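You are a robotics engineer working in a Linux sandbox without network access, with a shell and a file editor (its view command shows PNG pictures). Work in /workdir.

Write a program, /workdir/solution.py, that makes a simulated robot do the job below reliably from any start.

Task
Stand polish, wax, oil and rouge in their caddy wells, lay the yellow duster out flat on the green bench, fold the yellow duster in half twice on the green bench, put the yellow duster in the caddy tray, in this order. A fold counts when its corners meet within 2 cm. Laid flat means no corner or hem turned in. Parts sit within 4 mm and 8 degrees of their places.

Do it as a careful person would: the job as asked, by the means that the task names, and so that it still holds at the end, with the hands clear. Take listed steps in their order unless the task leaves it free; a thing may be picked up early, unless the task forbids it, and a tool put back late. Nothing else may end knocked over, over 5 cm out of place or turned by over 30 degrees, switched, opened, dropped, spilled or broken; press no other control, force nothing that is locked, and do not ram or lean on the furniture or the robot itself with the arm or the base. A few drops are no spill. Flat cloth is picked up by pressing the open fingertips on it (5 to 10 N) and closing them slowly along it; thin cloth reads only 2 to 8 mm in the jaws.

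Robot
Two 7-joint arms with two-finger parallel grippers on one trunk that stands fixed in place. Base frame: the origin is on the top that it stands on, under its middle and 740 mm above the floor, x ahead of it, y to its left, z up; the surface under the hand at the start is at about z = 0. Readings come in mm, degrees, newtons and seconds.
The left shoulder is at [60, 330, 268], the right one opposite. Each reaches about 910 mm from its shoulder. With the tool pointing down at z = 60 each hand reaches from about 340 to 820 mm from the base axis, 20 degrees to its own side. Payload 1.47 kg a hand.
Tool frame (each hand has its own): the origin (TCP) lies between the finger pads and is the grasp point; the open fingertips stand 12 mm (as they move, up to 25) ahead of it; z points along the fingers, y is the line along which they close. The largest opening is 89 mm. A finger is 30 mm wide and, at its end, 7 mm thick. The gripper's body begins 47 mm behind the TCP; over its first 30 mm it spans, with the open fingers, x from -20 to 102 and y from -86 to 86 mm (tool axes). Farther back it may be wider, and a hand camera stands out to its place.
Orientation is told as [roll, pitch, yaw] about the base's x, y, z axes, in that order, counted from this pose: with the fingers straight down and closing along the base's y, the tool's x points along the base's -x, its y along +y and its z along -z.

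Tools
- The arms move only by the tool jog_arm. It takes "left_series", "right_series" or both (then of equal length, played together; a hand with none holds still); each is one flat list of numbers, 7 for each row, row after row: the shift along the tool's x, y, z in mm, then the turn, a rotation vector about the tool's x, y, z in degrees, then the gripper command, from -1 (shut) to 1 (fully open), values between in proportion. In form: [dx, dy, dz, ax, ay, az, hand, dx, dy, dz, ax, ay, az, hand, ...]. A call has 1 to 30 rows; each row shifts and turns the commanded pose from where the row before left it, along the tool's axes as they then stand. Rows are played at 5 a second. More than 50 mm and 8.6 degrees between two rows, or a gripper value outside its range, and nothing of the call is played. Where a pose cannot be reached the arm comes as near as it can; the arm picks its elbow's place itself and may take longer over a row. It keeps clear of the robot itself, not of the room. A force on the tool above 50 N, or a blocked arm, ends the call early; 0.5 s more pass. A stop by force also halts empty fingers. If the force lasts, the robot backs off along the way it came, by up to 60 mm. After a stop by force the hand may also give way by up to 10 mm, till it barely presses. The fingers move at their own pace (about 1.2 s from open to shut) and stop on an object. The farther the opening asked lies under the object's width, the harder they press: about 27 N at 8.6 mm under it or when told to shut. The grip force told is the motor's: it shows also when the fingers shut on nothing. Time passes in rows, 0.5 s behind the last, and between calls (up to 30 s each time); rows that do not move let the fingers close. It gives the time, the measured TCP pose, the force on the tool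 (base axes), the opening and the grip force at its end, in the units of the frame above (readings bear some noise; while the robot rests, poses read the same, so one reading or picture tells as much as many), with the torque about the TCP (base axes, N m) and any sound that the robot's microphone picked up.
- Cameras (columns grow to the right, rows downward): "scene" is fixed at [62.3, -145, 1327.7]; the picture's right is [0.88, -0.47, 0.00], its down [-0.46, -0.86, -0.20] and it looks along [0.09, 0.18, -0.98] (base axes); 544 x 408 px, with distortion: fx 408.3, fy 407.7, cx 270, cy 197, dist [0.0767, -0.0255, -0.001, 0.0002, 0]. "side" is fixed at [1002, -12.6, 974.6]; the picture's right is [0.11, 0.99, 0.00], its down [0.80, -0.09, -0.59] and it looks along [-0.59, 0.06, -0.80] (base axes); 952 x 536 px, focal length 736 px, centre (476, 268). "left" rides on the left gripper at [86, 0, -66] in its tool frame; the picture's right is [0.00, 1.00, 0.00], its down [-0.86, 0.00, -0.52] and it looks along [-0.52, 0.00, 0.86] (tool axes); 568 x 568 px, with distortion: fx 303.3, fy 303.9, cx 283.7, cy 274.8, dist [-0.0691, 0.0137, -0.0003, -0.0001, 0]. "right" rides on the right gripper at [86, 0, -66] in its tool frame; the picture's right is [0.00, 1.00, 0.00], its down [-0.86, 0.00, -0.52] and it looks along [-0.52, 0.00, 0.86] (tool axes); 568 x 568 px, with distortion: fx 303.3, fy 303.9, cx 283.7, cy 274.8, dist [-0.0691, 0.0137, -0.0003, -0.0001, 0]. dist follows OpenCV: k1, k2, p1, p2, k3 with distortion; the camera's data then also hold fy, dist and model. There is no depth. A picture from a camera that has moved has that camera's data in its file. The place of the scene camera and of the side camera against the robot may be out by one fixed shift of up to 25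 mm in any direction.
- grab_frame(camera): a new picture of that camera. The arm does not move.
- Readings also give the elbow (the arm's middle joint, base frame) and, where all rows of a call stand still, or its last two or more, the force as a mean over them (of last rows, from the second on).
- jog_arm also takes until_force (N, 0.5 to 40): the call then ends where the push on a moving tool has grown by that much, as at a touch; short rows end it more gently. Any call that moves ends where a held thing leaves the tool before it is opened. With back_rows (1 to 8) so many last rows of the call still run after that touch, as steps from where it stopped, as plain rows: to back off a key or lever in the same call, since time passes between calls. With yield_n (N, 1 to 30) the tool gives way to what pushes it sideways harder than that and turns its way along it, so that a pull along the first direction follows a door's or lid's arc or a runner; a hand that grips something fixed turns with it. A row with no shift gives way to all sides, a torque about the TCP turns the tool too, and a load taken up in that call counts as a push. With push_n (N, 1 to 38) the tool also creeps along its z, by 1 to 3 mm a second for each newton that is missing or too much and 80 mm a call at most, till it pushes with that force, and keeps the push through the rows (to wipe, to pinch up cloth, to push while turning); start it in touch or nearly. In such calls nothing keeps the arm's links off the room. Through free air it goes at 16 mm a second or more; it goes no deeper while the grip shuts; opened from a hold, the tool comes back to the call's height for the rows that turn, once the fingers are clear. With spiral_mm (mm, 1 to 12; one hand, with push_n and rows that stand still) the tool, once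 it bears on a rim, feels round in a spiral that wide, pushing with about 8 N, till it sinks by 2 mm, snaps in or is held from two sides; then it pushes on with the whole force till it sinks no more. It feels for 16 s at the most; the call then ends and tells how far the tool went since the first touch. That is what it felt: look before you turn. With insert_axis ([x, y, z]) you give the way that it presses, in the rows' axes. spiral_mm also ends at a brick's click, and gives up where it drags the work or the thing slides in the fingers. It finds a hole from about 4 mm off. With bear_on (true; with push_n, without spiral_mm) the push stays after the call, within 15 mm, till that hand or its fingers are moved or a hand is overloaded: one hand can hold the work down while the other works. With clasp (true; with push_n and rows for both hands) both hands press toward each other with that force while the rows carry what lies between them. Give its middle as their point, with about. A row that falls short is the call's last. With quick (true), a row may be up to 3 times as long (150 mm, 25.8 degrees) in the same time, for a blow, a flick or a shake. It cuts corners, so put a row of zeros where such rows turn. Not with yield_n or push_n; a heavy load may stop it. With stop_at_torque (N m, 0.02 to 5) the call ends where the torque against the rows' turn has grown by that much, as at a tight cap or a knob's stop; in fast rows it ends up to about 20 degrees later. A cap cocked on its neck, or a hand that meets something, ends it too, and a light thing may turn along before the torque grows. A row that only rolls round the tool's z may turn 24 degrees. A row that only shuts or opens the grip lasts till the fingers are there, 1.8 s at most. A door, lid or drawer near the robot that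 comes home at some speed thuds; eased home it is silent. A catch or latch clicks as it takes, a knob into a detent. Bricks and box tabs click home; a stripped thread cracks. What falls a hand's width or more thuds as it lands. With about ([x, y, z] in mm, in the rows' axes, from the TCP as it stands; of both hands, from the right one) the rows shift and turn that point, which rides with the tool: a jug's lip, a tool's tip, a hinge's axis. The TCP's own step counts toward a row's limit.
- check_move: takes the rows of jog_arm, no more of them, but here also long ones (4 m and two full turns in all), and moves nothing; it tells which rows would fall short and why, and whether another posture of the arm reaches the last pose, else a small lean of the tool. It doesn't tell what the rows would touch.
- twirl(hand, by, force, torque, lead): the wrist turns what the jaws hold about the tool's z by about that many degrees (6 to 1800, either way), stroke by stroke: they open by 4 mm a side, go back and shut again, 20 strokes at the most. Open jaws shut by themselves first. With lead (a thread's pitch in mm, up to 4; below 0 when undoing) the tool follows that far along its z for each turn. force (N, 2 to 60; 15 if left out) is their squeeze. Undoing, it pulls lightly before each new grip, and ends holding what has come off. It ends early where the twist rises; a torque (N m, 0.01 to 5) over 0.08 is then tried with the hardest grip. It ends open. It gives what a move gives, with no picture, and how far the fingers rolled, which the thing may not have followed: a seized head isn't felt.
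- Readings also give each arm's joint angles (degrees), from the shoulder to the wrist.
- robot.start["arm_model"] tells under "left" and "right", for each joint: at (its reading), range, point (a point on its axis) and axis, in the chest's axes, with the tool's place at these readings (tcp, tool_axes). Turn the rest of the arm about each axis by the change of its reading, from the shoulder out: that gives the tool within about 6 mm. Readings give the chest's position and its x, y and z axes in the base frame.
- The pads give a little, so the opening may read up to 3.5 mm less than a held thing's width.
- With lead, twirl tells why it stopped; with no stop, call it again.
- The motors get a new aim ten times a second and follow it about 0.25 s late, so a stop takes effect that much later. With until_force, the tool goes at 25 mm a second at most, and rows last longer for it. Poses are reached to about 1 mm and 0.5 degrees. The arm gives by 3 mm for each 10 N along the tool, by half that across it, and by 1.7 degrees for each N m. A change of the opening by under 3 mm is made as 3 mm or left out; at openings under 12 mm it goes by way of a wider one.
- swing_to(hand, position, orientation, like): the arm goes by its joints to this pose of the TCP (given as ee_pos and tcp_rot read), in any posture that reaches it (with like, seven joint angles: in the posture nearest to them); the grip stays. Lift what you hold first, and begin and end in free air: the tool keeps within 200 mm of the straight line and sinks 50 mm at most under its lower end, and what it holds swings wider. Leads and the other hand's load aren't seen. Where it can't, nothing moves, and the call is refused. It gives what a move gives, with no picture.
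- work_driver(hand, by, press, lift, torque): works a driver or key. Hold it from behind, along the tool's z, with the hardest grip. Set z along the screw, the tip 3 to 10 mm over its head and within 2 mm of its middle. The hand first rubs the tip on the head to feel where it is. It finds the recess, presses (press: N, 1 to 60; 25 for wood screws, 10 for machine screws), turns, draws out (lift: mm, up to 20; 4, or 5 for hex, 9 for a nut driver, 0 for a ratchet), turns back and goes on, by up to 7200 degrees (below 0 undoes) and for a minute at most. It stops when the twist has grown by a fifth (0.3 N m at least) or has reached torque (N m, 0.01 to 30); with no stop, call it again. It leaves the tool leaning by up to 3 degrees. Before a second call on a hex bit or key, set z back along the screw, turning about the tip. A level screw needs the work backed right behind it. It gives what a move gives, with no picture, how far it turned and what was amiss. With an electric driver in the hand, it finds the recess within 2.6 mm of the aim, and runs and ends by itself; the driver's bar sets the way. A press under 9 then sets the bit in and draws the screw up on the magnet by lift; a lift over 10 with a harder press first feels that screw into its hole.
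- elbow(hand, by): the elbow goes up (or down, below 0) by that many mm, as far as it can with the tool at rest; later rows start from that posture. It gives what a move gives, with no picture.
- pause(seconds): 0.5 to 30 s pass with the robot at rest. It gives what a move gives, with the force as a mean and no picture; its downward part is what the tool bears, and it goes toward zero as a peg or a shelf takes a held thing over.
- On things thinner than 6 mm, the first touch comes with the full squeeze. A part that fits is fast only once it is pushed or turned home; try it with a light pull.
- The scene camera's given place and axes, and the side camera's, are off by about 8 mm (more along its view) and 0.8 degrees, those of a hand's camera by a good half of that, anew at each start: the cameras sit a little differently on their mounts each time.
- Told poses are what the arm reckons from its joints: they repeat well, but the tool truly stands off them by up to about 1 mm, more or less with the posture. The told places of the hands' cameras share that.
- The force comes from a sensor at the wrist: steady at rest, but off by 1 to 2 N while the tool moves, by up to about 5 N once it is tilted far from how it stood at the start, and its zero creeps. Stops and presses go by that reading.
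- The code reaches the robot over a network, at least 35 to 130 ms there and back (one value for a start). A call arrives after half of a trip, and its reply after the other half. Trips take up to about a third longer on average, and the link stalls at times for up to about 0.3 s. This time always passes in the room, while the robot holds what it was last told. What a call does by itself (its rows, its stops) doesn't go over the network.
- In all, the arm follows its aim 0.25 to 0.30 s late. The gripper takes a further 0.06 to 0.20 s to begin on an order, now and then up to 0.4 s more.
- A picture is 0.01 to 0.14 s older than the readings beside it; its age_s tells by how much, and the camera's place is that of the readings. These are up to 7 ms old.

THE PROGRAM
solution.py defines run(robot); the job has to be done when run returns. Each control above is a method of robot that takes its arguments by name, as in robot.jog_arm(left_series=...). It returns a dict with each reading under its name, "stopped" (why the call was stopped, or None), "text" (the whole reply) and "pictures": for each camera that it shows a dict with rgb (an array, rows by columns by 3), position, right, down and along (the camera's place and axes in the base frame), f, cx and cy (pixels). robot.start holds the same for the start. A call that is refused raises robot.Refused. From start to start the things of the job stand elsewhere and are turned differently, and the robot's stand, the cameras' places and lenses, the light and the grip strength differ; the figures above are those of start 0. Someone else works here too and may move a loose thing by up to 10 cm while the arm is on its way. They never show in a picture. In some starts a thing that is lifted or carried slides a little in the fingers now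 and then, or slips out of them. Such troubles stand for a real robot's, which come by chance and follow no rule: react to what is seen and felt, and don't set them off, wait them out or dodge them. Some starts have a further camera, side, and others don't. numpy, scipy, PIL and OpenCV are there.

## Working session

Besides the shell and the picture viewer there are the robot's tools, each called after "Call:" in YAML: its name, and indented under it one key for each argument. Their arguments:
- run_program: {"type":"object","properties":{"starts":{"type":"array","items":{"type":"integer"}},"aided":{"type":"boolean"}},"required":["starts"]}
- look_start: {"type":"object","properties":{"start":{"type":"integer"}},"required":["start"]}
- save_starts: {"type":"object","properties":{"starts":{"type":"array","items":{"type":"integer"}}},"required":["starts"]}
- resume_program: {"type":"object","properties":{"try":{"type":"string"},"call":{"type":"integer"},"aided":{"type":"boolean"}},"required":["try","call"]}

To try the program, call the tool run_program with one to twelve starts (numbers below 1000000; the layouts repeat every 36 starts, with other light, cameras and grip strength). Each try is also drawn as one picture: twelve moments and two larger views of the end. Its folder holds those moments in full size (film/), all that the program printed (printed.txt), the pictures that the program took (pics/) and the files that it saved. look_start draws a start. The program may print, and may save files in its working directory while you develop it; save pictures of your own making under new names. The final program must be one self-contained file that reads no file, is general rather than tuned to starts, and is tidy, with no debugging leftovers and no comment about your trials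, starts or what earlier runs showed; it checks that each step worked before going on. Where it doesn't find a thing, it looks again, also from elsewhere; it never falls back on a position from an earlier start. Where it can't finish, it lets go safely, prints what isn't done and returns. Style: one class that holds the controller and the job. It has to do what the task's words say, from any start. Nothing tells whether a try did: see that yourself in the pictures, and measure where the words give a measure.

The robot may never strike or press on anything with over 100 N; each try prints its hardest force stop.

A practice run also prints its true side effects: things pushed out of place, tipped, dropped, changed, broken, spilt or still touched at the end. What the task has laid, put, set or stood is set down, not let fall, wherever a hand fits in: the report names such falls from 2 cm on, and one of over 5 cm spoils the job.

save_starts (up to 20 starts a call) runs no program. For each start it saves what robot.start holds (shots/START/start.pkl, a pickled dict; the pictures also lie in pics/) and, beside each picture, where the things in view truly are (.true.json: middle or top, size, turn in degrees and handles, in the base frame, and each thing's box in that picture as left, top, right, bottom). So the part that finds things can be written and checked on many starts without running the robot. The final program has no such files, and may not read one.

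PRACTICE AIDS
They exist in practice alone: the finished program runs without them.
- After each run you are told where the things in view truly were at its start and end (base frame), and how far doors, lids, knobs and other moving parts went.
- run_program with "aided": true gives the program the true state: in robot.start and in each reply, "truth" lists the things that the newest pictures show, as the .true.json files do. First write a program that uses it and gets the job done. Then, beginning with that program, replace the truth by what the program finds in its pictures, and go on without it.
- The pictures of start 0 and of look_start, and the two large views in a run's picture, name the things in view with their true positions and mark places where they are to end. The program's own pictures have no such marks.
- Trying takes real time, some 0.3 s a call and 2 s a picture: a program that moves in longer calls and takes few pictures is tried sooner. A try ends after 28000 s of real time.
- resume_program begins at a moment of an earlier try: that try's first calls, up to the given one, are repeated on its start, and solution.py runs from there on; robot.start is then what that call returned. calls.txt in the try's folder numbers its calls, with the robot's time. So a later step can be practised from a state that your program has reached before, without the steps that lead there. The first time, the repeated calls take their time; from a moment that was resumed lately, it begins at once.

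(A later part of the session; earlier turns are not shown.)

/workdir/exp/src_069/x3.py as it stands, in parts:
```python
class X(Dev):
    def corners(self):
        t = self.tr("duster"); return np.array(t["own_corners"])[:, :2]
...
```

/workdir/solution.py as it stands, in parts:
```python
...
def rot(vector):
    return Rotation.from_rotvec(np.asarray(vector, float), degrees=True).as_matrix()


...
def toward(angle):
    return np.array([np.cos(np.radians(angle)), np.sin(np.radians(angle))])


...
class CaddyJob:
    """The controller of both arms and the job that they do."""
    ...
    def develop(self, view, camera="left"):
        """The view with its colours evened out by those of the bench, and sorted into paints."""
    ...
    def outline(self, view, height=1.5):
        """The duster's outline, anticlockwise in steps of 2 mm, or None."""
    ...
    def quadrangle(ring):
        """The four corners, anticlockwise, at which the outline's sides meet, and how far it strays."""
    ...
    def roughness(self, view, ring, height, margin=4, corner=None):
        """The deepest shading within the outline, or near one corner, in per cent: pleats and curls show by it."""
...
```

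```bash
cd /workdir && cat > dev/tray070.py <<'E'
import json, pickle, importlib.util, numpy as np, cv2
spec = importlib.util.spec_from_file_location("sol", "/workdir/solution.py"); S = importlib.util.module_from_spec(spec); spec.loader.exec_module(S)
class Rb:
    start = pickle.load(open("/workdir/shots/0/start.pkl", "rb"))
def load(s, n):
    v = json.load(open(f'runs/070_start{s}/pics/{n}_left.json')); v = {k: np.array(x) if isinstance(x, list) else x for k, x in v.items()}
    v["rgb"] = cv2.imread(f'runs/070_start{s}/pics/{n}_left.png')[..., ::-1]; v["opening"] = 88
    return v
for s, n, mid, turn, true in [(119,290,(429,351),0,9.9),(121,325,(421,353),1,12.7),(123,285,(429,351),0,13.9),(124,310,(428,349),0,11),(122,392,(430,299),0,15.7),(125,356,(428,351),0,18.7),(128,345,(429,350),0,15.4),(129,375,(429,351),0,11.4)]:
    j = S.CaddyJob(Rb()); j.develop(load(s, '000')); view = j.develop(load(s, n)); h = S.CADDY_FLOOR + 8
    ring = j.outline(view, h); corners, _, wavy = j.quadrangle(ring)
    excess = np.sort(np.linalg.norm(corners - np.roll(corners, 1, 0), axis=1)) - S.DUSTER / 2
    st = corners[np.argmax(corners @ S.toward(-45))]
    print(s, 'true', true, 'excess', excess.round(1), 'blunt %.1f' % np.linalg.norm(ring - st, axis=1).min(), 'shade', [round(float(j.roughness(view, ring, h, m, st)), 1) for m in (7, 17)],
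          'ridge %.1f wavy %.1f' % (j.roughness(view, ring, h, 20), wavy), 'out', (np.abs((corners - mid) @ S.rot([0, 0, turn])[:2, :2]) - S.TRAY_HALF).max(0).round(1), 'ring out', (np.abs((ring - mid) @ S.rot([0, 0, turn])[:2, :2]) - S.TRAY_HALF).max(0).round(1))
E
python3 dev/tray070.py
```

```text
119 true 9.9 excess [-4.5 -1.7 -0.4 -0.4] blunt 3.4 shade [2.7, 2.6] ridge 4.1 wavy 5.0 out [-20.3 -17.7] ring out [-20. -18.]
121 true 12.7 excess [ 1.9  6.   9.2 10.3] blunt 6.8 shade [2.2, 2.2] ridge 5.6 wavy 6.5 out [-11.7  -9.7] ring out [-12.  -10.7]
123 true 13.9 excess [-12.9  -6.1   4.1   8.2] blunt 5.0 shade [2.3, 2.0] ridge 5.4 wavy 6.2 out [ -4.1 -13.6] ring out [ -4. -14.]
124 true 11 excess [-12.5  -1.4  -0.3   5.6] blunt 2.9 shade [2.3, 2.3] ridge 3.5 wavy 9.6 out [-21.3 -12.9] ring out [-21. -13.]
122 true 15.7 excess [-23.8  -1.5   2.3   6.6] blunt 2.4 shade [7.1, 1.9] ridge 5.9 wavy 13.5 out [ -5.6 -16.1] ring out [ -7. -17.]
125 true 18.7 excess [-7.5 -2.5  1.   1.5] blunt 7.5 shade [5.7, 2.4] ridge 5.6 wavy 6.8 out [-16.2 -20.3] ring out [-16. -19.]
128 true 15.4 excess [-2.1  3.2  5.9  7.2] blunt 3.7 shade [2.4, 2.3] ridge 3.0 wavy 4.6 out [-5.2  6.8] ring out [-5.  4.]
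129 true 11.4 excess [-0.7 -0.7 11.  11. ] blunt 4.7 shade [2.3, 2.4] ridge 5.8 wavy inf out [-16.9 -15.6] ring out [-18. -17.]
```

```bash
cd /workdir && cmp solution.py exp/solution_final.py && python3 -m py_compile solution.py && grep -n "^class \|^def run\|^import\|^from" solution.py; echo "--- leftovers:"; grep -n -i "open(\|truth\|pickle\|imwrite\|debug\|trial\|Probe\|TimeUp" solution.py; echo "--- prints:"; grep -n "print(" solution.py; pgrep -af "sleep 2100"; timeout 200 python3 dev/replay.py 068_start113 | tail -6
```

```text
5:import re
7:import cv2
8:import numpy as np
9:from scipy.spatial import cKDTree
10:from scipy.spatial.transform import Rotation
100:class CaddyJob:
1542:def run(robot):
--- leftovers:
--- prints:
132:        print(f"{self.now['t']:5.0f} s: {news}")
1544:    print("Not done: " + "; ".join(undone) if undone else "The job is done.")
  348 s: the duster is folded once
  367 s: stopped in row 2 (left hand): the held thing left the tool; the commanded pose is now the measured one
  404 s: the duster is folded twice
  469 s: the duster is in the tray
MISMATCH at 215 program jog_arm record ('grab_frame', 'scene', 'bench')
replay ended at 215
```

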